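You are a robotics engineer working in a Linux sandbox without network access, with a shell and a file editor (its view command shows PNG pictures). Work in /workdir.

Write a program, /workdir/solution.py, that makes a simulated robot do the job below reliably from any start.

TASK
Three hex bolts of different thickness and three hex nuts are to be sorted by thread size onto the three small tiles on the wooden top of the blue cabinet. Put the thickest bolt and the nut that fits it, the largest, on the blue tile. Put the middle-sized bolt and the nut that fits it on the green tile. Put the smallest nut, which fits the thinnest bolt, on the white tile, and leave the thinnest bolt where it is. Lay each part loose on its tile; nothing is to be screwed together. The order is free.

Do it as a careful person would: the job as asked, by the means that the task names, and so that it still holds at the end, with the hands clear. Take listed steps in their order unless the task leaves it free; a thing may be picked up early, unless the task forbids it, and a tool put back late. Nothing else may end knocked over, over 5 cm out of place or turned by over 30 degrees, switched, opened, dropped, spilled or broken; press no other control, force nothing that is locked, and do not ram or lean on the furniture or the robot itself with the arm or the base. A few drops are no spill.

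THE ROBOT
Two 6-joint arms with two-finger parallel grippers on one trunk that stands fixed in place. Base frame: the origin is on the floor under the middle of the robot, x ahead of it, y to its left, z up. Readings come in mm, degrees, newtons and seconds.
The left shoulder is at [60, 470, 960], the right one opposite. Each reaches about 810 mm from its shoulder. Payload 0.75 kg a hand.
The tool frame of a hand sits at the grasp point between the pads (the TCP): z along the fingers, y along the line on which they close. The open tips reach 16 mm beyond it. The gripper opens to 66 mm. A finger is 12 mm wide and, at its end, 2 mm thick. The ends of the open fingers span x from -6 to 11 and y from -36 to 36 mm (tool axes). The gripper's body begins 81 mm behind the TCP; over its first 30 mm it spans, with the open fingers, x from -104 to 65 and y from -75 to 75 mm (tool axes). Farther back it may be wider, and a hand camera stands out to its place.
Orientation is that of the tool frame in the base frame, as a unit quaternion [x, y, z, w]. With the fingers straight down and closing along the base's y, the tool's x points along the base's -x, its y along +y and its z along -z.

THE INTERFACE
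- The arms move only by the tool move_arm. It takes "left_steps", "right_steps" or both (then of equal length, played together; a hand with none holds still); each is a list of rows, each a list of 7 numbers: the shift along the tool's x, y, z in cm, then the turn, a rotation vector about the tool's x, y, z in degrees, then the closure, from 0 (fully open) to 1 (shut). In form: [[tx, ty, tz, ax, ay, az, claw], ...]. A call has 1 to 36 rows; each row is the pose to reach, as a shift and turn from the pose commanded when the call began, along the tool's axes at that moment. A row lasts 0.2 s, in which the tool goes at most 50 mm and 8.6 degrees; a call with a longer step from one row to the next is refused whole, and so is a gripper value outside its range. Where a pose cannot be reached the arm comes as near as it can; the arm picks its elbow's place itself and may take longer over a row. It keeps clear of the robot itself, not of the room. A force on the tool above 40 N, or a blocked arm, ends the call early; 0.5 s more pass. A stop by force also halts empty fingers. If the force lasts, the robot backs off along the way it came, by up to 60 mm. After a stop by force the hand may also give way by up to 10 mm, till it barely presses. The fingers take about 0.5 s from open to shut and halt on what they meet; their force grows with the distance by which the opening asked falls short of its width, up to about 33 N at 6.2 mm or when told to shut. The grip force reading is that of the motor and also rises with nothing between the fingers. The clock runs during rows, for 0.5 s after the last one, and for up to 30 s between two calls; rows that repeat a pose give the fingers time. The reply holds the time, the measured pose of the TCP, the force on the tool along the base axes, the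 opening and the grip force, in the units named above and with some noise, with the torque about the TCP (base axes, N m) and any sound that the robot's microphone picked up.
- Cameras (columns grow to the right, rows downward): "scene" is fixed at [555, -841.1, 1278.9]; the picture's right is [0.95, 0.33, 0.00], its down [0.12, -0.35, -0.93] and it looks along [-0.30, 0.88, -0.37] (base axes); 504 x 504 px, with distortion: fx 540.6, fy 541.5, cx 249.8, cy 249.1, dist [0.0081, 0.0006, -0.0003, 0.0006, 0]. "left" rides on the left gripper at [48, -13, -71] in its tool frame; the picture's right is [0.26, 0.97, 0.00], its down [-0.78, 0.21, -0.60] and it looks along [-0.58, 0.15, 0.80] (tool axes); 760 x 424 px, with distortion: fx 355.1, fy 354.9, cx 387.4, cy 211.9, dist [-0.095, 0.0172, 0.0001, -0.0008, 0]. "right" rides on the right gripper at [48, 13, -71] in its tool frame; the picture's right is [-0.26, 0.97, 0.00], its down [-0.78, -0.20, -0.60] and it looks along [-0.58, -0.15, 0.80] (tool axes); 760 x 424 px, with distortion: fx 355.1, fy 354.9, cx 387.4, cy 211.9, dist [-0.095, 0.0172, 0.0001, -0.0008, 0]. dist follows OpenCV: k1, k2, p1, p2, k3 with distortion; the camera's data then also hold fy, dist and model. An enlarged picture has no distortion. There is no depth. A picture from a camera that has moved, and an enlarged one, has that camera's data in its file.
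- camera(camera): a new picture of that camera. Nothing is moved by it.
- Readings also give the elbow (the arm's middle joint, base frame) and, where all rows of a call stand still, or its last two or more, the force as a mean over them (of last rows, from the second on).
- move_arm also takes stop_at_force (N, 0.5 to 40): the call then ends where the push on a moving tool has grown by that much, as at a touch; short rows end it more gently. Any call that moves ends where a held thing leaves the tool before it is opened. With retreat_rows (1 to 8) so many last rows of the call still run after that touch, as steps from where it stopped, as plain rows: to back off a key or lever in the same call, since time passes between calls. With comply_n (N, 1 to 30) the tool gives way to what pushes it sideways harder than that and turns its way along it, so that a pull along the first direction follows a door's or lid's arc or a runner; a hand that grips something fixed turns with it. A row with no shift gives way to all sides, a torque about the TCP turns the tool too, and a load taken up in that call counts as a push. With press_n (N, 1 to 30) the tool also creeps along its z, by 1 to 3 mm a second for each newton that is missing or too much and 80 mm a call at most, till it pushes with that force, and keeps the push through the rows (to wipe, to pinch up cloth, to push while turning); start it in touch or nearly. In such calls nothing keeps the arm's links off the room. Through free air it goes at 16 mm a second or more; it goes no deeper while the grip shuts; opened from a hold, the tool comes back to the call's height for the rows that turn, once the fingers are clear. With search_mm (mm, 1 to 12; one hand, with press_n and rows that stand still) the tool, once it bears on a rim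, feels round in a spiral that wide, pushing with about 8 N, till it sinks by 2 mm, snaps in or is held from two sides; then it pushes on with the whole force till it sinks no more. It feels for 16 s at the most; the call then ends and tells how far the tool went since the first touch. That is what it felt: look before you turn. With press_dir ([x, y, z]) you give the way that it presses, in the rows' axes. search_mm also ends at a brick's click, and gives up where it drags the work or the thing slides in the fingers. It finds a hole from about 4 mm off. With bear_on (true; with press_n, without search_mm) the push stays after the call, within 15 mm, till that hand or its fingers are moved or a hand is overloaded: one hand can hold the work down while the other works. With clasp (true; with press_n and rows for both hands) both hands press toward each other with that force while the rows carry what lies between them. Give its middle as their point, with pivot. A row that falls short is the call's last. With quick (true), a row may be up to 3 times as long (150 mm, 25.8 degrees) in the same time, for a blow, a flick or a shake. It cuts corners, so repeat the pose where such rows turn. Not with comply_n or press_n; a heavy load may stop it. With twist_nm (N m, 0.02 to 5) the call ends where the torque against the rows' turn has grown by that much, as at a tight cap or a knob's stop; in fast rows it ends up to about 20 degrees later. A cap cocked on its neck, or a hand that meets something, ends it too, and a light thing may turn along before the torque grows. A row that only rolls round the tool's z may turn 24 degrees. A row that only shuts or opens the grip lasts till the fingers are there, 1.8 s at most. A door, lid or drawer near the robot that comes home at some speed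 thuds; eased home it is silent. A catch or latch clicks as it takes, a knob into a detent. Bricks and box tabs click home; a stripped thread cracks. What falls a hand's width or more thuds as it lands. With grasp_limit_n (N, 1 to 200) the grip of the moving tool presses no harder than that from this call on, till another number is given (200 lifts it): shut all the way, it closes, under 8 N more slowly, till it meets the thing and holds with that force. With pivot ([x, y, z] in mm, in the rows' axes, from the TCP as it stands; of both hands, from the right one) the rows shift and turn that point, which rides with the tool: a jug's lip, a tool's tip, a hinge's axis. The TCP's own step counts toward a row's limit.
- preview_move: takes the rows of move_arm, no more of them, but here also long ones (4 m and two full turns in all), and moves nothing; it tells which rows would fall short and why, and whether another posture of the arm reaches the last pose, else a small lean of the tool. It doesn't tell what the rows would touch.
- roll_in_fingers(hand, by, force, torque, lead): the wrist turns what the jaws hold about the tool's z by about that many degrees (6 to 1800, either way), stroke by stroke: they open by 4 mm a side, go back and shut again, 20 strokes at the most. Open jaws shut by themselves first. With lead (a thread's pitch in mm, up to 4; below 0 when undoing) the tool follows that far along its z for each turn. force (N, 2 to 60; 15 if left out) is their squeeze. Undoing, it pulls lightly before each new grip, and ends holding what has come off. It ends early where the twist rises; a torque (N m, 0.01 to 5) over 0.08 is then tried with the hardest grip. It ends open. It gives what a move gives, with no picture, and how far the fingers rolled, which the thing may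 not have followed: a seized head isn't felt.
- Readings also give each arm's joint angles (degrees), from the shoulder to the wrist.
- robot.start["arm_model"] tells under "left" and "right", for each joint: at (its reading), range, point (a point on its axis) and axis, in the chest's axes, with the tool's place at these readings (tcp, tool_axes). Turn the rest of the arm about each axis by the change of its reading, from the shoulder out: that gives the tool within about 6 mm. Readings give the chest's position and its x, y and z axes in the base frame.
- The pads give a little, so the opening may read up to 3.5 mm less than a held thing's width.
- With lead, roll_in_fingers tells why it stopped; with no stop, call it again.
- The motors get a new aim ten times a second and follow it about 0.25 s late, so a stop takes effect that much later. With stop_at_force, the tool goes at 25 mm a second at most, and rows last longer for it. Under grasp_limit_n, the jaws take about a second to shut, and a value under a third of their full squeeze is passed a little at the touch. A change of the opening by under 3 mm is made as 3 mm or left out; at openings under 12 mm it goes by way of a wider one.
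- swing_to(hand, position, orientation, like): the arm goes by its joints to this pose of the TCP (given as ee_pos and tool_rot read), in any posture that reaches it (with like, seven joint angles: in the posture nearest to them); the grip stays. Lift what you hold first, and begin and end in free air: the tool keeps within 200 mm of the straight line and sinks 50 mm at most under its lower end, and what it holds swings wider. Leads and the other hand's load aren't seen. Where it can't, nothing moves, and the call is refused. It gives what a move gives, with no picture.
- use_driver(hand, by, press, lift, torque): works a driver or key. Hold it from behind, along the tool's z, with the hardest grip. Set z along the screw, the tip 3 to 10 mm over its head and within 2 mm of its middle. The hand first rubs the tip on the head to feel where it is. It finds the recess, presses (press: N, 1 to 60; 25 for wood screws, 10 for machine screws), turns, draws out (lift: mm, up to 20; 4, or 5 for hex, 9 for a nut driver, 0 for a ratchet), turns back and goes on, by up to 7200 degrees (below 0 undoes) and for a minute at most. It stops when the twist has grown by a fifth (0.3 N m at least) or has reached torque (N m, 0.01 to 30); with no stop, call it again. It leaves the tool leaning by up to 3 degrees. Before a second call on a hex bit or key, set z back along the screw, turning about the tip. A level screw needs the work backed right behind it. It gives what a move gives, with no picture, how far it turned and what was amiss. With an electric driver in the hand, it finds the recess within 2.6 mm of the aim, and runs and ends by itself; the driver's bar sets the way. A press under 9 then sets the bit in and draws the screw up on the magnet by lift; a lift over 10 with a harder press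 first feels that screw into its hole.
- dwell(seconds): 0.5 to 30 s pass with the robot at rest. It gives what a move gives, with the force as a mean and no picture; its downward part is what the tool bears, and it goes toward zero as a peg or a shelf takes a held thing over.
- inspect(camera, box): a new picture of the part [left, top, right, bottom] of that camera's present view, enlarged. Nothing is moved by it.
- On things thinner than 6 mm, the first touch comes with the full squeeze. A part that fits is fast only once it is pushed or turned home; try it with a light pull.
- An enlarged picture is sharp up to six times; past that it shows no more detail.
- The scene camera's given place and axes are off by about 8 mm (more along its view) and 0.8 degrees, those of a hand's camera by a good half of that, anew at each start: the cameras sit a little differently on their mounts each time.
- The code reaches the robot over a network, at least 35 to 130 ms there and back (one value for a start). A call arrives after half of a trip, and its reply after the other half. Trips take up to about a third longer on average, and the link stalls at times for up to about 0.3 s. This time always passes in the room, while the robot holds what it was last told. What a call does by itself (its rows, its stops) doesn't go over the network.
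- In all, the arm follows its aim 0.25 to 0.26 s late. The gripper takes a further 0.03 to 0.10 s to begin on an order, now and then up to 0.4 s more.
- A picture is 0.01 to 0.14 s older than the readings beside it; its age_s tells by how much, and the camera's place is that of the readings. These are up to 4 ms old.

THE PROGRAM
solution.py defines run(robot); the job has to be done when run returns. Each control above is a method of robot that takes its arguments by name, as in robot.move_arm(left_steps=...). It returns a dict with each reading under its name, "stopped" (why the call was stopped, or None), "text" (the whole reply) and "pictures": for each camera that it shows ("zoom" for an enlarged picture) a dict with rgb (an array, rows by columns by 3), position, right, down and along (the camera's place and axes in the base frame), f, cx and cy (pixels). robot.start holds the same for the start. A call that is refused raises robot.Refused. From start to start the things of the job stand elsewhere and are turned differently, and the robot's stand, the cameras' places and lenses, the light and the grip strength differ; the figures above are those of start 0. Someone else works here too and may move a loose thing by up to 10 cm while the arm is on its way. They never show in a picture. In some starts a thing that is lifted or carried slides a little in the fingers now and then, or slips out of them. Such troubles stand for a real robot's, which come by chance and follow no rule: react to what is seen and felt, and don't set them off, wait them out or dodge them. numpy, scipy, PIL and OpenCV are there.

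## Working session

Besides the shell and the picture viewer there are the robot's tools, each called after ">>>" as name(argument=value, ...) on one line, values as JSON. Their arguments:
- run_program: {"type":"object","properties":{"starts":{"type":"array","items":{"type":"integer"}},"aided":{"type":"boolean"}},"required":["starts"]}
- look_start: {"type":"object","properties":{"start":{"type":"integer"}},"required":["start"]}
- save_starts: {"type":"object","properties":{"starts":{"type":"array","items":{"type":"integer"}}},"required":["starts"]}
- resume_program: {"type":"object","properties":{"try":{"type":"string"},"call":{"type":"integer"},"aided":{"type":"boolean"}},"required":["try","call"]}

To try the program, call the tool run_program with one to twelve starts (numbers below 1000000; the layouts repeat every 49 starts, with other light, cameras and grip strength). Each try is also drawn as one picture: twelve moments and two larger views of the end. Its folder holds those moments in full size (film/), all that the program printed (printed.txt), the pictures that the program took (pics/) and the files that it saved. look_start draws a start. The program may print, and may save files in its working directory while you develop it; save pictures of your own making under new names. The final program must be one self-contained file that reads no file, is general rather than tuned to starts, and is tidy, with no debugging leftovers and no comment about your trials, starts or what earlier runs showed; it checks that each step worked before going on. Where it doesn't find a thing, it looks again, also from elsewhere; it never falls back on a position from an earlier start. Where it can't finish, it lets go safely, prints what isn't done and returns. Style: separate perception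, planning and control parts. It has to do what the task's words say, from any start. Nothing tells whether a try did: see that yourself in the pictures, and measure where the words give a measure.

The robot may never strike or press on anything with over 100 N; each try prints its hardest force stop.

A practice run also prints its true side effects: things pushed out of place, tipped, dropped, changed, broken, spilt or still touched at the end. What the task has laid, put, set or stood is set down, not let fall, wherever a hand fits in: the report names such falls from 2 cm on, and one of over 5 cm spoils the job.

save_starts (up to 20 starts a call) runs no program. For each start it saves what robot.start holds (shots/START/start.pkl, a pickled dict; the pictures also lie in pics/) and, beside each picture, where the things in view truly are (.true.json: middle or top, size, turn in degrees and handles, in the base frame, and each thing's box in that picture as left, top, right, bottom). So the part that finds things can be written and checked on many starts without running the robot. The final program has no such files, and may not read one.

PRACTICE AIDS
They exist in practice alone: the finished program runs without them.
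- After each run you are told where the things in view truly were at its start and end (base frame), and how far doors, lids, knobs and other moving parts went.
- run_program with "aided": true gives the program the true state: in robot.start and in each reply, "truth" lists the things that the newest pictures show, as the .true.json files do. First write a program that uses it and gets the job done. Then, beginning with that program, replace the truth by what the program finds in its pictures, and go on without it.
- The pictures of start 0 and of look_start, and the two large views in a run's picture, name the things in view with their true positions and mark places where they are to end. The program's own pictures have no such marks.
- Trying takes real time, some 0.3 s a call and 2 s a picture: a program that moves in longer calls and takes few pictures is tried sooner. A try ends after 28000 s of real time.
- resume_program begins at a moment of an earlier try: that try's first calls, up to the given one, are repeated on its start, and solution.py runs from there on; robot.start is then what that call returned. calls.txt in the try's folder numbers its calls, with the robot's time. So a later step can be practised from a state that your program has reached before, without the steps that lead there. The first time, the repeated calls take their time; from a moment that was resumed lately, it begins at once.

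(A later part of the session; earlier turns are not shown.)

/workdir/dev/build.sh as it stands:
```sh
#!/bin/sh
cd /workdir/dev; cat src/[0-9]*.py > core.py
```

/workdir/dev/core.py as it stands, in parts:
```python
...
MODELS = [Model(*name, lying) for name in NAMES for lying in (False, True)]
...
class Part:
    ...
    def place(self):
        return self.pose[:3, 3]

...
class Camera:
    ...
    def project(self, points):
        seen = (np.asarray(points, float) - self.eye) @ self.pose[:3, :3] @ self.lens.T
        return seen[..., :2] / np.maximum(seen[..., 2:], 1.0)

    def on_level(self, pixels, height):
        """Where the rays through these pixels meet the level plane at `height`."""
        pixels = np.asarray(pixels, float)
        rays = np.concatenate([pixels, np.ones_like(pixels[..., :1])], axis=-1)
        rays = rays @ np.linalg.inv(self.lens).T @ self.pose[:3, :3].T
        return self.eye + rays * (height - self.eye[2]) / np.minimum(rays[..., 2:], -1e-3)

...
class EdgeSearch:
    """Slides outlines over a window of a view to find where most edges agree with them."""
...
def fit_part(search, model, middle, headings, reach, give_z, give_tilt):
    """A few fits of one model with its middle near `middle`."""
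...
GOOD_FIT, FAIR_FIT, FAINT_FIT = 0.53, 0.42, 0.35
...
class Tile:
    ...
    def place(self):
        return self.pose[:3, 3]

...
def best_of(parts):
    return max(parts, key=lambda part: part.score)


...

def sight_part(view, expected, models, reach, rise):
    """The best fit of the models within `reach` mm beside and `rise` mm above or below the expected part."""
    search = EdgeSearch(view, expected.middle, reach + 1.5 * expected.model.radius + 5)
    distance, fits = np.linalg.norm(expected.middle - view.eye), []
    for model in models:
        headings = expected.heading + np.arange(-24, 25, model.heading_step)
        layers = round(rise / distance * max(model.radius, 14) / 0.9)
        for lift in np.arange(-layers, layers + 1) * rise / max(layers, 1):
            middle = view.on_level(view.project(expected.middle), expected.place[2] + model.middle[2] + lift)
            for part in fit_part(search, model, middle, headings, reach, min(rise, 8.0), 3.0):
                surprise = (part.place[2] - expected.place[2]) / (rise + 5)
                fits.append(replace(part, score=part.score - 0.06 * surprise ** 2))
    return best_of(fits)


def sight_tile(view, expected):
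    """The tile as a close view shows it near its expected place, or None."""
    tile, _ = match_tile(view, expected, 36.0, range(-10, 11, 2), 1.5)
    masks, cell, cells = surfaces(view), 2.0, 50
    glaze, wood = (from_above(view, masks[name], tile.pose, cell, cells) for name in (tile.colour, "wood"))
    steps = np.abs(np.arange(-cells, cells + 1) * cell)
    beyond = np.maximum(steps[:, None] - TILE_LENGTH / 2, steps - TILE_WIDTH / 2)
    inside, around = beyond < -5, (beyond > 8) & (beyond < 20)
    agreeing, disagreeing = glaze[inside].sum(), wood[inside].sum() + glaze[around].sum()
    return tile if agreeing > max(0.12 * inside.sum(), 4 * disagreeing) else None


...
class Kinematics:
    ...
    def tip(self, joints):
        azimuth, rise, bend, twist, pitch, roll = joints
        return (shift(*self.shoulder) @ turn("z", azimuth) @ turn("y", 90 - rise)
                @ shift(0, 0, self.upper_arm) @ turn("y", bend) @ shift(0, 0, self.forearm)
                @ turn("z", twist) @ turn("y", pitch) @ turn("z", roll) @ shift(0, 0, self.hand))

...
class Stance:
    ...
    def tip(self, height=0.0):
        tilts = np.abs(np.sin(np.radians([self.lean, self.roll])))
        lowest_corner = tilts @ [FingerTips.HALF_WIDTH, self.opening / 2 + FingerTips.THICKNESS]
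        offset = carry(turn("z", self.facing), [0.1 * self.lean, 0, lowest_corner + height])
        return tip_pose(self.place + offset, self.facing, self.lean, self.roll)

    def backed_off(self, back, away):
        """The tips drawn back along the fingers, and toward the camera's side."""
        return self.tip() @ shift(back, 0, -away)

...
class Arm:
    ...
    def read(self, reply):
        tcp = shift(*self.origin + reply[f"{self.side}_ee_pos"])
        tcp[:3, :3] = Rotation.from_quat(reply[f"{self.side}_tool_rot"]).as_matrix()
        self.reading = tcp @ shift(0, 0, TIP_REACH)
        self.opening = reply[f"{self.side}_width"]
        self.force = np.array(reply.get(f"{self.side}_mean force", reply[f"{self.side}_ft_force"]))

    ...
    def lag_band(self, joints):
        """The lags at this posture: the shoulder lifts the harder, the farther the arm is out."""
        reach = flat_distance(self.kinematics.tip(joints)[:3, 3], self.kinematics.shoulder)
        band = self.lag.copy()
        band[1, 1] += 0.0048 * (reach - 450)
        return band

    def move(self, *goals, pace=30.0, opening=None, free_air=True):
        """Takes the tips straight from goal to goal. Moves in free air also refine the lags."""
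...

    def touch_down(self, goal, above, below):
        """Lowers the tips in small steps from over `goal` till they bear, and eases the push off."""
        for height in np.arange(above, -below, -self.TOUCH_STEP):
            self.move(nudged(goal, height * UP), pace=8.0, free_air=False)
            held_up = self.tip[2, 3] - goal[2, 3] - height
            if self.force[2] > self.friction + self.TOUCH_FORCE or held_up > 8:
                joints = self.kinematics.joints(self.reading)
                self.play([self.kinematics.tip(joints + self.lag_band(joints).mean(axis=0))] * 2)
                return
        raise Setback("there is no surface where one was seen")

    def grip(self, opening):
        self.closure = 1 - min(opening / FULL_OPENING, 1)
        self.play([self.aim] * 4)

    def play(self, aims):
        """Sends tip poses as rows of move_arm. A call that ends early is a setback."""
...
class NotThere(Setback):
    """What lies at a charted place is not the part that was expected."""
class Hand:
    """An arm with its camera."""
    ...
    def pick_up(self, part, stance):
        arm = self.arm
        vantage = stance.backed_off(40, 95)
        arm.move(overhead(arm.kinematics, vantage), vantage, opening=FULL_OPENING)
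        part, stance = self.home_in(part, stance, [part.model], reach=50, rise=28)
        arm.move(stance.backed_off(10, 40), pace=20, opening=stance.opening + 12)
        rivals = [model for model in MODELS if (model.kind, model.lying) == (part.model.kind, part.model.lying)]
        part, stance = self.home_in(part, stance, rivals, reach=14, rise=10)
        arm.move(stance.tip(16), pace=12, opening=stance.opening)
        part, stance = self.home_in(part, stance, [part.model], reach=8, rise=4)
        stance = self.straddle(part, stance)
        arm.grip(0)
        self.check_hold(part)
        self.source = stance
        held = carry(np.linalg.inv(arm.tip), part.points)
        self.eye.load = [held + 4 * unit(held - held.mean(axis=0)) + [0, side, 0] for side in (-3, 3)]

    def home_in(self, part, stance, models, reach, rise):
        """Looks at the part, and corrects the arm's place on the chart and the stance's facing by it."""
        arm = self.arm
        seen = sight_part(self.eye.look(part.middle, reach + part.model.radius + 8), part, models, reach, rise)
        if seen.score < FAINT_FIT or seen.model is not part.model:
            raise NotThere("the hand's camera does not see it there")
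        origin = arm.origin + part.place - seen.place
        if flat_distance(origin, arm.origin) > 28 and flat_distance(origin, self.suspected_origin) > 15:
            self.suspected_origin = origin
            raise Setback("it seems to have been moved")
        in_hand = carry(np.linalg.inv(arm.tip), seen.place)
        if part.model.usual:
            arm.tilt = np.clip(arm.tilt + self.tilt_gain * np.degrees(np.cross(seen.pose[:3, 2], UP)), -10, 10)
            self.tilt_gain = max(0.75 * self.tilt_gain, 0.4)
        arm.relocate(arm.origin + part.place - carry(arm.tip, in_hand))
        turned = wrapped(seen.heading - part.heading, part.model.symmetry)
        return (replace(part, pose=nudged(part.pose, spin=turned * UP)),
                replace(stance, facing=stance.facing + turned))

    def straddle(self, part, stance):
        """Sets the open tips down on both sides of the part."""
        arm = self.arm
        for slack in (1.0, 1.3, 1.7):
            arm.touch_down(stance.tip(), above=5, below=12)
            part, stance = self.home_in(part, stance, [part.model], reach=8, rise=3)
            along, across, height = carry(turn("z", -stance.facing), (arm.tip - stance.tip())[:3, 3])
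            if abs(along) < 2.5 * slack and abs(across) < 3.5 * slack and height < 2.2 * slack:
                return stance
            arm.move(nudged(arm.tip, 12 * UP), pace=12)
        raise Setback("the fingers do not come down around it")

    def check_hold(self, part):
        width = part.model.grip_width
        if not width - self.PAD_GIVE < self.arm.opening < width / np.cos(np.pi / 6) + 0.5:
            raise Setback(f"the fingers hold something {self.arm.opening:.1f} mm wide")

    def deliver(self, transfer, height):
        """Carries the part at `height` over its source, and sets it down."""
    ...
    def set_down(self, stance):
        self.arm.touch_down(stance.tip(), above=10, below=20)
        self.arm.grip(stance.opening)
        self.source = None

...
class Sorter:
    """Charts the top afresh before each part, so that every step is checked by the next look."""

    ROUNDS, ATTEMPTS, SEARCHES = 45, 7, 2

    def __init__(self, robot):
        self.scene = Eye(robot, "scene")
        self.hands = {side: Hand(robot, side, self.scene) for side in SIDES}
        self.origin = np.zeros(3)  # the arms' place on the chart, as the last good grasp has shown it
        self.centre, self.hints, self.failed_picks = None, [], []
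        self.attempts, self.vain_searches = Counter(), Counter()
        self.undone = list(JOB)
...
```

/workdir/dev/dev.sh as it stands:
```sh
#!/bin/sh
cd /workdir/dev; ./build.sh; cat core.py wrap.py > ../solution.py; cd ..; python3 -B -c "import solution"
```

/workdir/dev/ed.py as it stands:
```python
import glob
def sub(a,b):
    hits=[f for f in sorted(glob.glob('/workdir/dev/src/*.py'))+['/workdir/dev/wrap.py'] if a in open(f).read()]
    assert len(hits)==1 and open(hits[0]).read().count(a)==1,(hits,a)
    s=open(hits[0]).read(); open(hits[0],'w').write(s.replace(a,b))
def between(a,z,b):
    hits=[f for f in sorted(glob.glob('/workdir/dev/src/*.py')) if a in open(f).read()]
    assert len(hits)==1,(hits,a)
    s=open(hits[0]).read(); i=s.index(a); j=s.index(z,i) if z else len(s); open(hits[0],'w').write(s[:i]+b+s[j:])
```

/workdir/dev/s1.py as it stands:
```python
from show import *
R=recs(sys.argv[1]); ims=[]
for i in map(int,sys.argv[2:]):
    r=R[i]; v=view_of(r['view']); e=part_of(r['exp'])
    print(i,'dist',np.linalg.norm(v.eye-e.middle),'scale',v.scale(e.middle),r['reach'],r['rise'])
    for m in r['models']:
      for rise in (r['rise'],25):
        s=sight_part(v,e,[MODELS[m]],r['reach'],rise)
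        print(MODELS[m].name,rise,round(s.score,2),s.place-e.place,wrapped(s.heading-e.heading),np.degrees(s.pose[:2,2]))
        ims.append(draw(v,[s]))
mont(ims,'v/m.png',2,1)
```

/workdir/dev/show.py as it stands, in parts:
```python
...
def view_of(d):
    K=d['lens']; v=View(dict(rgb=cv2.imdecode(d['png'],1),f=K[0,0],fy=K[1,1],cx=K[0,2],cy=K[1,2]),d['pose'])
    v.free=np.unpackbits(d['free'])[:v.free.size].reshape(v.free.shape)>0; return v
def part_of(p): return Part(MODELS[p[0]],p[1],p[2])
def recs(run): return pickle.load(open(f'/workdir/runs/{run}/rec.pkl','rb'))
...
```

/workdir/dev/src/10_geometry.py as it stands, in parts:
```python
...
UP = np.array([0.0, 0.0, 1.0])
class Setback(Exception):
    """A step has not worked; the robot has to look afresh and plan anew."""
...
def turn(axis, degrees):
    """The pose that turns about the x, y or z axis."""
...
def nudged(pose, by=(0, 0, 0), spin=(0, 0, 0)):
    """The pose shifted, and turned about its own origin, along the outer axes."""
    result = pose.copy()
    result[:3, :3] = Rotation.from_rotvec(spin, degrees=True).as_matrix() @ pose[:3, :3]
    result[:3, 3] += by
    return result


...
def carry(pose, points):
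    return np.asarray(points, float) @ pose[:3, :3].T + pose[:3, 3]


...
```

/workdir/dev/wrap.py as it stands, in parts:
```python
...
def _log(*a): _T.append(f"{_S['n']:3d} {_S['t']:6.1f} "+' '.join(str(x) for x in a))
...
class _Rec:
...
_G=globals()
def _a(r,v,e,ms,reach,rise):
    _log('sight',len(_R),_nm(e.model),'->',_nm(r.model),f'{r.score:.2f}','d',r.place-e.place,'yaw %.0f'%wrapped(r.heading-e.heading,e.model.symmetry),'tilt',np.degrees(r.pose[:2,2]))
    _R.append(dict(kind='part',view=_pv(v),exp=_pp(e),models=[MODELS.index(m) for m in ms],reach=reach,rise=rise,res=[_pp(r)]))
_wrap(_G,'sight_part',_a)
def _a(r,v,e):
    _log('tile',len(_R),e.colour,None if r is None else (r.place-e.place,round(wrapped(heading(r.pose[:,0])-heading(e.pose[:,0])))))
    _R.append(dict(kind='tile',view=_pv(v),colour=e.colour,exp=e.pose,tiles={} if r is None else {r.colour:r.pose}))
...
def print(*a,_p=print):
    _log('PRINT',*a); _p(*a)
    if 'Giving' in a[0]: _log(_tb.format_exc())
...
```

```bash
cd /workdir/runs; awk '$1>=63 && $1<=80' 011_start490003/trace.txt | cut -c1-150; echo; awk '$1>=134 && $1<=150' 011_start105/trace.txt | cut -c1-150; cd ../dev; python3 show.py 2 1 011_start490003 36 37 25 27; python3 s1.py 011_start490003 36 >/tmp/o; cat /tmp/o; python3 show.py 2 1 011_start490003 36 37 25 27
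```

```text
 63  119.6 sight 24 n10 -> n10 0.78 d [-1.0  0.3  0.1] yaw -1 tilt [1.2 0.5]
 64  121.4       mv l [347.2 134.1 890.8] err [ 2.7 -2.0  2.4] F [ 1.6 -2.4  6.4] w 36.0
 65  122.6       mv l [347.2 134.1 888.8] err [ 3.1 -1.8  1.8] F [ 7.8 -8.8  2.0] w 36.0
 66  123.8       mv l [347.2 134.1 886.8] err [ 3.7 -1.6  3.2] F [ 3.0 -2.2  1.6] w 36.0
 67  125.0       mv l [347.2 134.1 884.8] err [ 2.4 -1.7  1.6] F [ 2.3 -1.5  6.5] w 36.0
 68  126.3       mv l [347.2 134.1 882.8] err [ 2.7 -2.0  2.8] F [ 1.5 -0.9  9.8] w 36.0
 69  127.3 touch [ 3.6 -1.5  0.4] F [-3.2  3.4 -3.0] fric 6.6 origin [12.1  9.8 -4.5] tilt [3.8 1.2]
 70  127.3 sight 25 n10 -> n10 0.75 d [0.6 0.5 0.3] yaw 0 tilt [0.7 0.2]
 71  129.1       mv l [350.4 131.1 897.7] err [1.4 0.5 2.9] F [ 0.0  0.3 -9.3] w 36.0
 72  130.5       mv l [347.2 134.1 890.8] err [ 3.4 -2.2  0.4] F [ 2.3 -2.0  6.9] w 36.0
 73  131.7       mv l [347.2 134.1 888.8] err [ 2.4 -1.2  2.0] F [-0.1 -0.8  0.9] w 36.0
 74  132.9       mv l [347.2 134.1 886.8] err [ 2.9 -1.7  3.8] F [-1.2  1.6  4.3] w 36.0
 75  134.1       mv l [347.2 134.1 884.8] err [ 3.9 -3.0  0.7] F [ 1.8 -2.2  6.5] w 36.0
 76  135.3       mv l [347.2 134.1 882.8] err [ 3.6 -2.1  3.4] F [  9.2 -11.5  -3.2] w 36.0
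 77  136.6       mv l [347.2 134.1 880.8] err [ 3.1 -3.1  5.0] F [ 1.1 -1.4  2.0] w 36.0
 78  138.0       mv l [347.2 134.1 878.8] err [ 4.2 -3.9  6.7] F [-2.4  4.7 11.7] w 36.3
 79  139.0 touch [ 4.2 -4.1  0.2] F [-4.5  5.5 -2.0] fric 6.6 origin [10.5  9.0 -4.8] tilt [3.9 0.9]
 80  139.0 sight 26 n10 -> n10 0.76 d [ 0.0 -0.2  0.1] yaw 0 tilt [ 0.3 -0.0]

134  225.7       mv r [234.4 -35.9 973.7] err [-0.7 -0.2 -0.4] F [-0.3 -3.1  3.1] w 66.0
135  225.7 sight 47 n8 -> n8 0.82 d [  3.0 -14.2  -0.5] yaw -4 tilt [-0.6  2.3]
136  228.1       mv r [258.7  -5.1 924.8] err [-1.0  1.6  1.8] F [ -6.5 -14.5  -1.2] w 44.9
137  228.1 sight 48 n8 -> n8 0.74 d [-0.4  1.5 -1.8] yaw 1 tilt [-0.2 -1.2]
138  230.3       mv r [270.4   6.8 903.1] err [0.1 0.2 0.7] F [ -7.3 -15.2  -0.2] w 33.0
139  230.3 sight 49 n8 -> n8 0.77 d [-0.8  0.4 -0.2] yaw 0 tilt [ 0.0 -0.5]
140  232.1       mv r [270.4   6.8 892.1] err [ 0.9 -0.1  1.3] F [0.8 2.0 5.7] w 33.0
141  233.1 touch [ 0.7 -0.1  6.1] F [2.2 4.7 0.1] fric 3.1 origin [-3.3 -2.6 -0.1] tilt [0.9 0.7]
142  233.1 sight 50 n8 -> n8 0.85 d [-0.0 -0.2 -0.1] yaw -0 tilt [-0.0 -0.2]
143  234.6       mv r [270.9   6.9 905.6] err [-0.7 -2.2 -2.7] F [ 1.0  1.3 -8.8] w 33.0
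144  235.9       mv r [270.4   6.8 892.1] err [ 0.3 -0.1  1.2] F [1.7 1.3 6.2] w 33.0
145  236.9 touch [ 0.2 -0.0  6.1] F [-1.2 -0.6 -1.4] fric 3.1 origin [-3.3 -2.1 -0.0] tilt [0.8 0.7]
146  236.9 sight 51 n8 -> n8 0.86 d [-0.0 -0.2  0.2] yaw 0 tilt [ 0.0 -0.1]
147  238.4       mv r [270.3   6.7 905.3] err [ 0.8 -0.2 -0.7] F [ 0.8  1.2 -8.5] w 33.0
148  239.8       mv r [270.4   6.8 892.1] err [0.4 0.8 1.4] F [0.9 2.1 5.8] w 33.0
149  240.8 touch [0.2 0.4 5.2] F [-2.1 -4.5 -4.5] fric 3.1 origin [-3.3 -1.8 -0.2] tilt [0.8 0.6]
150  240.8 sight 52 n8 -> n8 0.86 d [-0.2  0.2  0.1] yaw 0 tilt [ 0.0 -0.0]
36 dist 191.93328722554497 scale 2.527000318143002 50 28
('bolt', 8) 28 0.52 [ 29.0   3.8 -15.4] -2.5800127268569213 [-3.3 -1.8]
('bolt', 8) 25 0.52 [ 27.2   3.1 -13.3] -2.9684833397086834 [-1.9 -0.9]
```

View /workdir/dev/v/m.png

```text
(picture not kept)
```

```bash
cd /workdir/dev; python3 s1.py 011_start490003 37; cat > tstat.py <<'E'
import glob,re,sys,numpy as np
np.set_printoptions(precision=1,suppress=True,linewidth=200)
num=lambda s:[float(x) for x in re.findall(r'-?\d+\.\d+',s)]
for f in sorted(glob.glob('../runs/*/trace.txt')):
    if int(f.split('/')[2][:3])<int(sys.argv[1]): continue
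    L=open(f).read().split('\n'); out=[]
    for i,l in enumerate(L):
        if ' touch ' in l and ' grip ' in ''.join(L[i+1:i+4]) and 'sight' not in L[i+1]:
            j=i-1; seq=[]
            while ' mv ' in L[j] or 'TRUTH' in L[j] or 'text' in L[j]:
                if ' mv ' in L[j]: v=num(L[j]); seq.insert(0,(v[3],v[6],v[9]))
                j-=1
            k=len(seq)-1
            while k>0 and abs(seq[k-1][0]-seq[k][0]-2)<.2: k-=1
            seq=np.array(seq[k:]); v=num(l)
            out.append(f'{v[3]:.0f}/n{len(seq)}/h{seq[-1,1]:.0f}/F{seq[-1,2]:.0f}')
    print(f.split('/')[2],' '.join(out))
E
python3 tstat.py 7
```

```text
37 dist 126.64003424502033 scale 4.638581232400344 14 10
('bolt', 6) 10 0.3 [-3.1  1.8  5.7] -1.9749936823421876 [-1.5  0.9]
('bolt', 6) 25 0.35 [-5.4  1.3  9.7] -1.3489318754270982 [ 1.5  0.8]
('bolt', 8) 10 0.38 [-8.6 -0.9 15.9] 0.4555150975159279 [ 2.5  1.1]
('bolt', 8) 25 0.66 [-12.1  -2.1  19.8] -0.4303169353410681 [ 1.6  0.2]
('bolt', 10) 10 0.63 [ 5.3  3.6 -3.4] -0.29466865281386845 [ 2.3  0.5]
('bolt', 10) 25 0.63 [ 5.3  3.6 -3.4] -0.29466865281386845 [ 2.3  0.5]
007_start1 2/n1/h0/F8 0/n1/h0/F3 8/n1/h0/F-2 -1/n1/h-0/F4 1/n1/h-0/F-1
007_start2 4/n1/h-0/F5 3/n1/h-0/F4 1/n1/h0/F5 -1/n1/h0/F8 0/n1/h-0/F3 2/n1/h0/F6
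007_start3 5/n1/h0/F7 -0/n1/h0/F6 1/n1/h0/F4 0/n1/h0/F8 -0/n1/h0/F4
007_start5 4/n1/h-0/F3 1/n1/h-0/F8 0/n1/h0/F5 -1/n1/h0/F4 1/n1/h-1/F3
007_start6 0/n1/h0/F12 7/n1/h-1/F2 2/n1/h0/F-2 0/n1/h0/F3 0/n1/h-0/F3
007_start7 1/n1/h-0/F2 4/n1/h-2/F-0 -0/n1/h0/F7 -1/n1/h0/F4 1/n1/h0/F2
008_start10 2/n8/h6/F10 4/n9/h8/F10 0/n7/h2/F15 -1/n8/h3/F16 1/n8/h4/F9
008_start11 1/n7/h3/F10 -0/n8/h4/F13 1/n9/h6/F9 -1/n7/h1/F9 -1/n10/h7/F15
008_start13 1/n8/h4/F12 2/n7/h4/F10 2/n8/h4/F13 -0/n8/h3/F11 -0/n8/h3/F9
008_start9 4/n5/h2/F10 4/n9/h9/F11 -0/n9/h5/F13 -0/n10/h8/F16 0/n8/h4/F14
009_start12 -1/n8/h3/F13 3/n6/h3/F10 3/n6/h3/F12
009_start15 -1/n9/h5/F11 1/n6/h1/F10 2/n10/h8/F13 7/n5/h5/F10
009_start17 -0/n8/h4/F13 -1/n9/h5/F11 1/n9/h6/F13 -1/n10/h7/F15 3/n8/h6/F10
010_start12 -1/n8/h3/F10 2/n7/h3/F12 5/n5/h2/F9 -0/n8/h3/F9 1/n7/h2/F12 -0/n7/h2/F10 2/n8/h6/F11
010_start18 -1/n8/h3/F12 2/n7/h4/F13 8/n3/h2/F12 3/n6/h2/F13 2/n9/h7/F13 2/n9/h6/F14
010_start19 -0/n7/h2/F9 1/n8/h5/F10 2/n7/h4/F10 3/n7/h4/F13 3/n7/h3/F11 0/n10/h8/F9 2/n7/h3/F11
011_start1030 1/n7/h3/F10 1/n9/h7/F13 2/n6/h2/F8 -1/n8/h3/F9 3/n10/h9/F10
011_start105 1/n8/h5/F11 -1/n8/h3/F11 1/n10/h9/F16 -1/n8/h3/F10 4/n7/h4/F11
011_start155 -0/n8/h4/F10 1/n9/h7/F11 -1/n9/h5/F9 -0/n6/h-0/F10 1/n8/h5/F15
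011_start20092 2/n6/h1/F10 -0/n8/h4/F10 0/n7/h2/F12 -0/n8/h4/F13 -0/n9/h6/F12
011_start490003 2/n9/h7/F9 0/n10/h8/F16 1/n9/h6/F10 4/n5/h2/F10 2/n9/h8/F14
011_start55 2/n7/h3/F12 -1/n7/h1/F12 4/n8/h8/F10 2/n8/h5/F10 1/n9/h6/F10
011_start735004 1/n7/h3/F12 -2/n8/h2/F9 1/n7/h2/F16 -0/n9/h6/F13 0/n8/h4/F10
011_start980005 2/n7/h4/F9 1/n7/h2/F10 0/n7/h2/F11 0/n9/h6/F18 0/n9/h6/F10
```

```bash
cd /workdir/dev; cat > s3.py <<'E'
from show import *
from multiprocessing import Pool
cv2.setNumThreads(1)
def f(run):
    out=[];n=0
    for i,r in enumerate(recs(run)):
        if r['kind']=='part' and r['reach']==14:
            v=view_of(r['view']); e=part_of(r['exp']); o=part_of(r['res'][0]); n+=1
            s=sight_part(v,e,[e.model],14,22)
            if np.linalg.norm(s.place-o.place)>2.5: out.append(f'{run} {i} {e.model.name} {o.score:.2f} {o.place-e.place} -> {s.score:.2f} {s.place-e.place}')
    return n,out
runs=[d.split('/')[-2] for d in sorted(glob.glob('../runs/*/rec.pkl')) if int(d.split('/')[-2][:3])>=8]
res=Pool(2).map(f,runs); print(sum(n for n,_ in res)); print('\n'.join(l for _,o in res for l in o))
E
OMP_NUM_THREADS=1 OPENBLAS_NUM_THREADS=1 python3 s3.py; grep -h 'sight' ../runs/01[01]*/trace.txt ../runs/00[89]*/trace.txt | awk '{print $8}' | sort -n | head -30 | tr '\n' ' '
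```

```text
114
009_start12 263 ('nut', 8) 0.56 [  2.3  -2.4 -11.9] -> 0.68 [-5.9 -3.2  9.8]
009_start15 198 ('nut', 8) 0.58 [-1.2 -1.0  3.2] -> 0.81 [-0.9 -5.7 11.3]
010_start12 333 ('bolt', 10) 0.40 [ 2.5 -1.2  1.0] -> 0.40 [ 14.1   0.7 -12.2]
011_start490003 37 ('bolt', 8) 0.63 [ 5.3  3.6 -3.4] -> 0.66 [-12.1  -2.2  19.8]
0.16 0.17 0.26 0.38 0.40 0.41 0.41 0.41 0.44 0.46 0.47 0.48 0.48 0.49 0.50 0.50 0.51 0.51 0.52 0.52 0.52 0.53 0.53 0.54 0.54 0.54 0.55 0.56 0.56 0.56 
```

```bash
cd /workdir/dev; cat > /tmp/e4.py <<'E'
from ed import *
between('def sight_part(','def sight_tile(','''def sight_part(view, expected, reach, rise):
    """The best fit within `reach` mm beside and `rise` mm above or below the expected part."""
    model, distance, fits = expected.model, np.linalg.norm(expected.middle - view.eye), []
    search = EdgeSearch(view, expected.middle, reach + 1.5 * model.radius + 5)
    headings = expected.heading + np.arange(-24, 25, model.heading_step)
    layers = round(rise / distance * max(model.radius, 14) / 0.9)
    for lift in np.arange(-layers, layers + 1) * rise / max(layers, 1):
        middle = view.on_level(view.project(expected.middle), expected.middle[2] + lift)
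        for part in fit_part(search, model, middle, headings, reach, min(rise, 8.0), 3.0):
            surprise = (part.place[2] - expected.place[2]) / distance
            fits.append(replace(part, score=part.score - 4 * surprise ** 2))
    return best_of(fits)


''')
between('    def touch_down(','    def grip(','''    def touch_down(self, goal, above, below):
        """Lowers the tips in small steps from free air over `goal` till they bear, and eases the push off.

        Returns whether they have met something.
        """
        for height in np.arange(above, -below, -self.TOUCH_STEP):
            self.move(nudged(goal, height * UP), pace=8.0, free_air=height == above)
            held_up = self.tip[2, 3] - goal[2, 3] - height
            if self.force[2] > self.friction + self.TOUCH_FORCE or held_up > 8:
                joints = self.kinematics.joints(self.reading)
                self.play([self.kinematics.tip(joints + self.lag_band(joints).mean(axis=0))] * 2)
                return True
        return False

''')
between('        part, stance = self.home_in(part, stance, [part.model], reach=50','        stance = self.straddle','''        part, stance = self.home_in(part, stance, reach=50, rise=28)
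        arm.move(stance.backed_off(10, 40), pace=20, opening=stance.opening + 12)
        part, stance = self.home_in(part, stance, reach=14, rise=22)
        arm.move(stance.tip(16), pace=12, opening=stance.opening)
        part, stance = self.home_in(part, stance, reach=8, rise=4)
''')
sub("def home_in(self, part, stance, models, reach, rise)","def home_in(self, part, stance, reach, rise)")
sub("part, models, reach, rise)\n        if seen.score < FAINT_FIT or seen.model is not part.model:","part, reach, rise)\n        if seen.score < FAINT_FIT:")
between('    def straddle(','    def check_hold','''    def straddle(self, part, stance):
        """Sets the open tips down on both sides of the part.

        The surface is felt where the part's looks put it only if the part has the expected size.
        """
        arm = self.arm
        for slack in (1.0, 1.3, 1.7):
            touched = arm.touch_down(stance.tip(), above=5, below=12)
            part, stance = self.home_in(part, stance, reach=8, rise=3)
            along, across, height = carry(turn("z", -stance.facing), (arm.tip - stance.tip())[:3, 3])
            if height > 12 or (height < -6 and not touched):
                raise NotThere("it is not of the size that it seemed")
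            if abs(along) < 2.5 * slack and abs(across) < 3.5 * slack and height < 2.2 * slack:
                return stance
            arm.move(nudged(arm.tip, 12 * UP), pace=12)
        raise Setback("the fingers do not come down around it")

''')
sub('''        self.arm.touch_down(stance.tip(), above=10, below=20)
''','''        if not self.arm.touch_down(stance.tip(), above=10, below=20):
            raise Setback("there is no surface where one was seen")
''')
sub("def _a(r,v,e,ms,reach,rise):","def _a(r,v,e,reach,rise):")
sub("models=[MODELS.index(m) for m in ms]","models=[MODELS.index(e.model)]")
E
PYTHONPATH=. python3 /tmp/e4.py; ./dev.sh; sed -i 's/sight_part(v,e,\[MODELS\[m\]\],/sight_part(v,e,/' s1.py
cat > s3.py <<'E'
from show import *
from multiprocessing import Pool
cv2.setNumThreads(1)
def f(run):
    out=[];n=0;R=recs(run)
    for i,r in enumerate(R):
        if r['kind']=='part' and r['reach']>=14:
            v=view_of(r['view']); e=part_of(r['exp']); o=part_of(r['res'][0]); n+=1
            s=sight_part(v,e,r['reach'],max(22,r['rise']))
            nx=R[i+1]; d=(part_of(nx['res'][0]).place-part_of(nx['exp']).place) if nx['kind']=='part' else None
            if np.linalg.norm(s.place-o.place)>2.5: out.append(f'{run} {i} {r["reach"]} {e.model.name} {o.score:.2f} {o.place-e.place} -> {s.score:.2f} {s.place-e.place} next {d}')
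    return n,out
runs=[d.split('/')[-2] for d in sorted(glob.glob('../runs/*/rec.pkl')) if int(d.split('/')[-2][:3])>=8]
res=Pool(2).map(f,runs); print(sum(n for n,_ in res)); print('\n'.join(l for _,o in res for l in o))
E
OMP_NUM_THREADS=1 OPENBLAS_NUM_THREADS=1 python3 s3.py
```

```text
239
009_start12 262 50 ('nut', 8) 0.91 [ 4.0  4.4 -7.8] -> 0.91 [-1.9  2.3  2.4] next [  2.3  -2.4 -11.9]
009_start12 263 14 ('nut', 8) 0.56 [  2.3  -2.4 -11.9] -> 0.66 [-5.9 -3.2  9.8] next None
009_start15 197 50 ('nut', 8) 0.83 [  0.7  16.5 -10.5] -> 0.87 [ 0.7 14.6 -1.1] next [-1.2 -1.0  3.2]
009_start15 198 14 ('nut', 8) 0.58 [-1.2 -1.0  3.2] -> 0.80 [-0.9 -5.7 11.3] next [-0.5 -1.8  1.3]
010_start19 8 50 ('bolt', 10) 0.26 [-52.3 -20.0  15.1] -> 0.25 [-50.1 -28.0  -9.1] next None
011_start490003 37 14 ('bolt', 8) 0.63 [ 5.3  3.6 -3.4] -> 0.59 [-12.1  -2.2  19.8] next None
011_start735004 9 50 ('bolt', 10) 0.68 [-11.3   2.1 -17.6] -> 0.67 [-8.4  7.0 -8.2] next [ 1.2  1.3 -1.3]
```

```bash
cd /workdir/dev; cat > /tmp/e5.py <<'E'
from ed import *
sub("45, 7, 2","45, 9, 2")
sub("it seems to have been moved","it lies well off its charted place")
E
PYTHONPATH=. python3 /tmp/e5.py; cat > inject2.py <<'E'


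# ---------------------------------------------------------------- dev fault injection
_I={'n':0,'stop':0}
_att=Sorter.attempt
def _attempt(s,chart,name,colour):
    _I['n']+=1; n=_I['n']; p=chart.parts[name]
    if n<=5:
        size={10:8,8:10,6:8}[name[1]]
        p.model=[m for m in MODELS if m.name==(name[0],size) and m.usual][0]; _log('INJECT size',name,size)
    r=_att(s,chart,name,colour)
    return r
Sorter.attempt=_attempt
_del=Hand.deliver
def _deliver(h,t,height):
    _I['stop']={6:2,7:4}.get(_I['n'],0); return _del(h,t,height)
Hand.deliver=_deliver
_ga=_Rec.__getattr__
def _getattr(s,n):
    g=_ga(s,n)
    def f(**k):
        if n=='move_arm' and _I['stop']:
            if _I['stop']==1:
                o=g(stop_at_force=.5,**k); _I['stop']=0 if o['stopped'] else 1; return o
            _I['stop']-=1
        return g(**k)
    return f
_Rec.__getattr__=_getattr
E
./build.sh; cat core.py wrap.py inject2.py > ../solution.py; cd ..; python3 -B -c "import solution"
```

```text
(no output)
```

>>> run_program(starts=[205,255], aided=true)

```text
start 205: the program ran to its end; ended at 903 s after 470 calls; force stops 0; side effects: none; picture: runs/012_start205/film.png
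truly, at the start (base frame, mm): size ten hex bolt middle [365.0, 8.0, 896.0], turned -139.0 degrees; wall tile middle [498.0, 94.0, 892.0], turned 113.0 degrees; size ten hex nut middle [313.0, -45.0, 892.0], turned -133.0 degrees; size eight hex bolt middle [286.0, -141.0, 894.0], turned 8.0 degrees; wall tile middle [476.0, -216.0, 892.0], turned 106.0 degrees; size eight hex nut middle [317.0, -204.0, 891.0], turned 157.0 degrees; size six hex nut middle [335.0, -125.0, 891.0], turned -141.0 degrees; wall tile middle [460.0, -67.0, 892.0], turned 0.0 degrees; size six hex bolt middle [475.0, -67.0, 901.0], turned -90.0 degrees; tiling case right catch middle [389.0, 295.0, 986.0], turned to 0.0 degrees (shut 0.0, open 100.0); top blue drawer middle [448.0, -27.0, 741.0], slid to 0.0 (shut 0.0, open 425.0); spray bottle middle [700.0, 132.0, 1023.0], turned -90.0 degrees
truly, at the end (base frame, mm): size ten hex bolt middle [492.0, 112.0, 903.0], turned -63.0 degrees; wall tile middle [498.0, 94.0, 892.0], turned 113.0 degrees; size ten hex nut middle [511.0, 44.0, 904.0], turned -58.0 degrees; size eight hex bolt middle [461.0, -173.0, 902.0], turned 17.0 degrees; wall tile middle [476.0, -216.0, 892.0], turned 106.0 degrees; size eight hex nut middle [476.0, -225.0, 899.0], turned -153.0 degrees; size six hex nut middle [430.0, -67.0, 899.0], turned -166.0 degrees; wall tile middle [460.0, -67.0, 892.0], turned 0.0 degrees; tiling case right catch middle [389.0, 295.0, 986.0], turned to 0.0 degrees (shut 0.0, open 100.0); tiling case lid middle [528.0, 438.0, 1007.0], turned to -0.0 degrees (shut 0.0, open 100.0); tiling case middle [506.0, 431.0, 933.0], turned -86.0 degrees
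truly, parts that move: tiling case right catch turns from 0 (shut) to 100 (open) degrees: 0 at the start, 0 to 0 on the way, 0 at the end; top blue drawer slides from 0 (shut) to 425 (open) mm: 0 at the start, 0 to 0 on the way, 0 at the end; tiling case lid turns from 0 (shut) to 100 (open) degrees: -0 at the start, -0 to -0 on the way, -0 at the end; middle blue drawer slides from 0 (shut) to 425 (open) mm: 0 at the start, 0 to 0 on the way, 0 at the end
M10 bolt: it lies well off its charted place; looking again.
M10 nut: it lies well off its charted place; looking again.
M8 bolt: the hand's camera does not see it there; looking again.
M8 nut: the hand's camera does not see it there; looking again.
M6 nut: the hand's camera does not see it there; looking again.
M10 bolt: the left arm stopped: stopped in row 1 (left hand): the force on the tool changed by as much as was asked; the commanded pose now lies on the row's line, as far along as the tool got; looking again.
M10 nut: the left arm stopped: stopped in row 1 (left hand): the force on the tool changed by as much as was asked; the commanded pose now lies on the row's line, as far along as the tool got; looking again.
M8 bolt: it lies well off its charted place; looking again.

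start 255: the program ran to its end; ended at 1301 s after 569 calls; force stops 2, the hardest at 53 N; side effects: none; picture: runs/012_start255/film.png
truly, at the start (base frame, mm): size ten hex bolt middle [283.0, 122.0, 896.0], turned 178.0 degrees; wall tile middle [482.0, 127.0, 892.0], turned 6.0 degrees; size ten hex nut middle [373.0, 42.0, 892.0], turned 43.0 degrees; size eight hex bolt middle [267.0, -106.0, 894.0], turned -129.0 degrees; wall tile middle [449.0, -266.0, 892.0], turned -37.0 degrees; size eight hex nut middle [283.0, -172.0, 891.0], turned 115.0 degrees; size six hex nut middle [343.0, -85.0, 891.0], turned 57.0 degrees; wall tile middle [462.0, -85.0, 892.0], turned -22.0 degrees; size six hex bolt middle [476.0, -90.0, 901.0], turned -112.0 degrees; tiling case right catch middle [389.0, 319.0, 986.0], turned to 0.0 degrees (shut 0.0, open 100.0); top blue drawer middle [448.0, -77.0, 741.0], slid to 0.0 (shut 0.0, open 425.0); spray bottle middle [700.0, 157.0, 1023.0], turned -90.0 degrees; spray bottle trigger middle [700.0, 193.0, 1113.0], turned to -0.0 degrees (shut 0.0, open 20.0)
truly, at the end (base frame, mm): size ten hex bolt middle [462.0, 124.0, 904.0], turned -12.0 degrees; wall tile middle [482.0, 127.0, 892.0], turned 6.0 degrees; size ten hex nut middle [525.0, 131.0, 904.0], turned 158.0 degrees; size eight hex bolt middle [417.0, -239.0, 902.0], turned -130.0 degrees; wall tile middle [449.0, -266.0, 892.0], turned -37.0 degrees; size eight hex nut middle [450.0, -267.0, 899.0], turned 60.0 degrees; size six hex nut middle [434.0, -72.0, 899.0], turned -10.0 degrees; wall tile middle [462.0, -85.0, 892.0], turned -22.0 degrees; tiling case right catch middle [389.0, 319.0, 986.0], turned to 0.0 degrees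 (shut 0.0, open 100.0); tiling case lid middle [528.0, 462.0, 1007.0], turned to -0.0 degrees (shut 0.0, open 100.0); tiling case middle [506.0, 455.0, 933.0], turned -86.0 degrees
truly, parts that move: tiling case right catch turns from 0 (shut) to 100 (open) degrees: 0 at the start, 0 to 0 on the way, 0 at the end; top blue drawer slides from 0 (shut) to 425 (open) mm: 0 at the start, 0 to 0 on the way, 0 at the end; spray bottle trigger turns from 0 (shut) to 20 (open) degrees: -0 at the start, -0 to -0 on the way, -0 at the end; tiling case lid turns from 0 (shut) to 100 (open) degrees: -0 at the start, -0 to -0 on the way, -0 at the end; middle blue drawer slides from 0 (shut) to 425 (open) mm: 0 at the start, 0 to 0 on the way, 0 at the end
M10 bolt: the hand's camera does not see it there; looking again.
M10 nut: the fingers hold something 0.0 mm wide; looking again.
M8 bolt: the right arm stopped: stopped in row 4 (right hand): the force on the tool passed its limit at 52 N (the readings are from after the stop); the commanded pose is now the measured one; looking again.
M8 nut: the right arm stopped: stopped in row 4 (right hand): the force on the tool passed its limit at 53 N (the readings are from after the stop); the commanded pose is now the measured one; looking again.
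M6 nut: it lies well off its charted place; looking again.
M10 bolt: the left arm stopped: stopped in row 1 (left hand): the force on the tool changed by as much as was asked; the commanded pose now lies on the row's line, as far along as the tool got; looking again.
M10 nut: the left arm stopped: stopped in row 1 (left hand): the force on the tool changed by as much as was asked; the commanded pose now lies on the row's line, as far along as the tool got; looking again.
M8 bolt: it lies well off its charted place; looking again.
M8 bolt: the hand's camera does not see it there; looking again.
```

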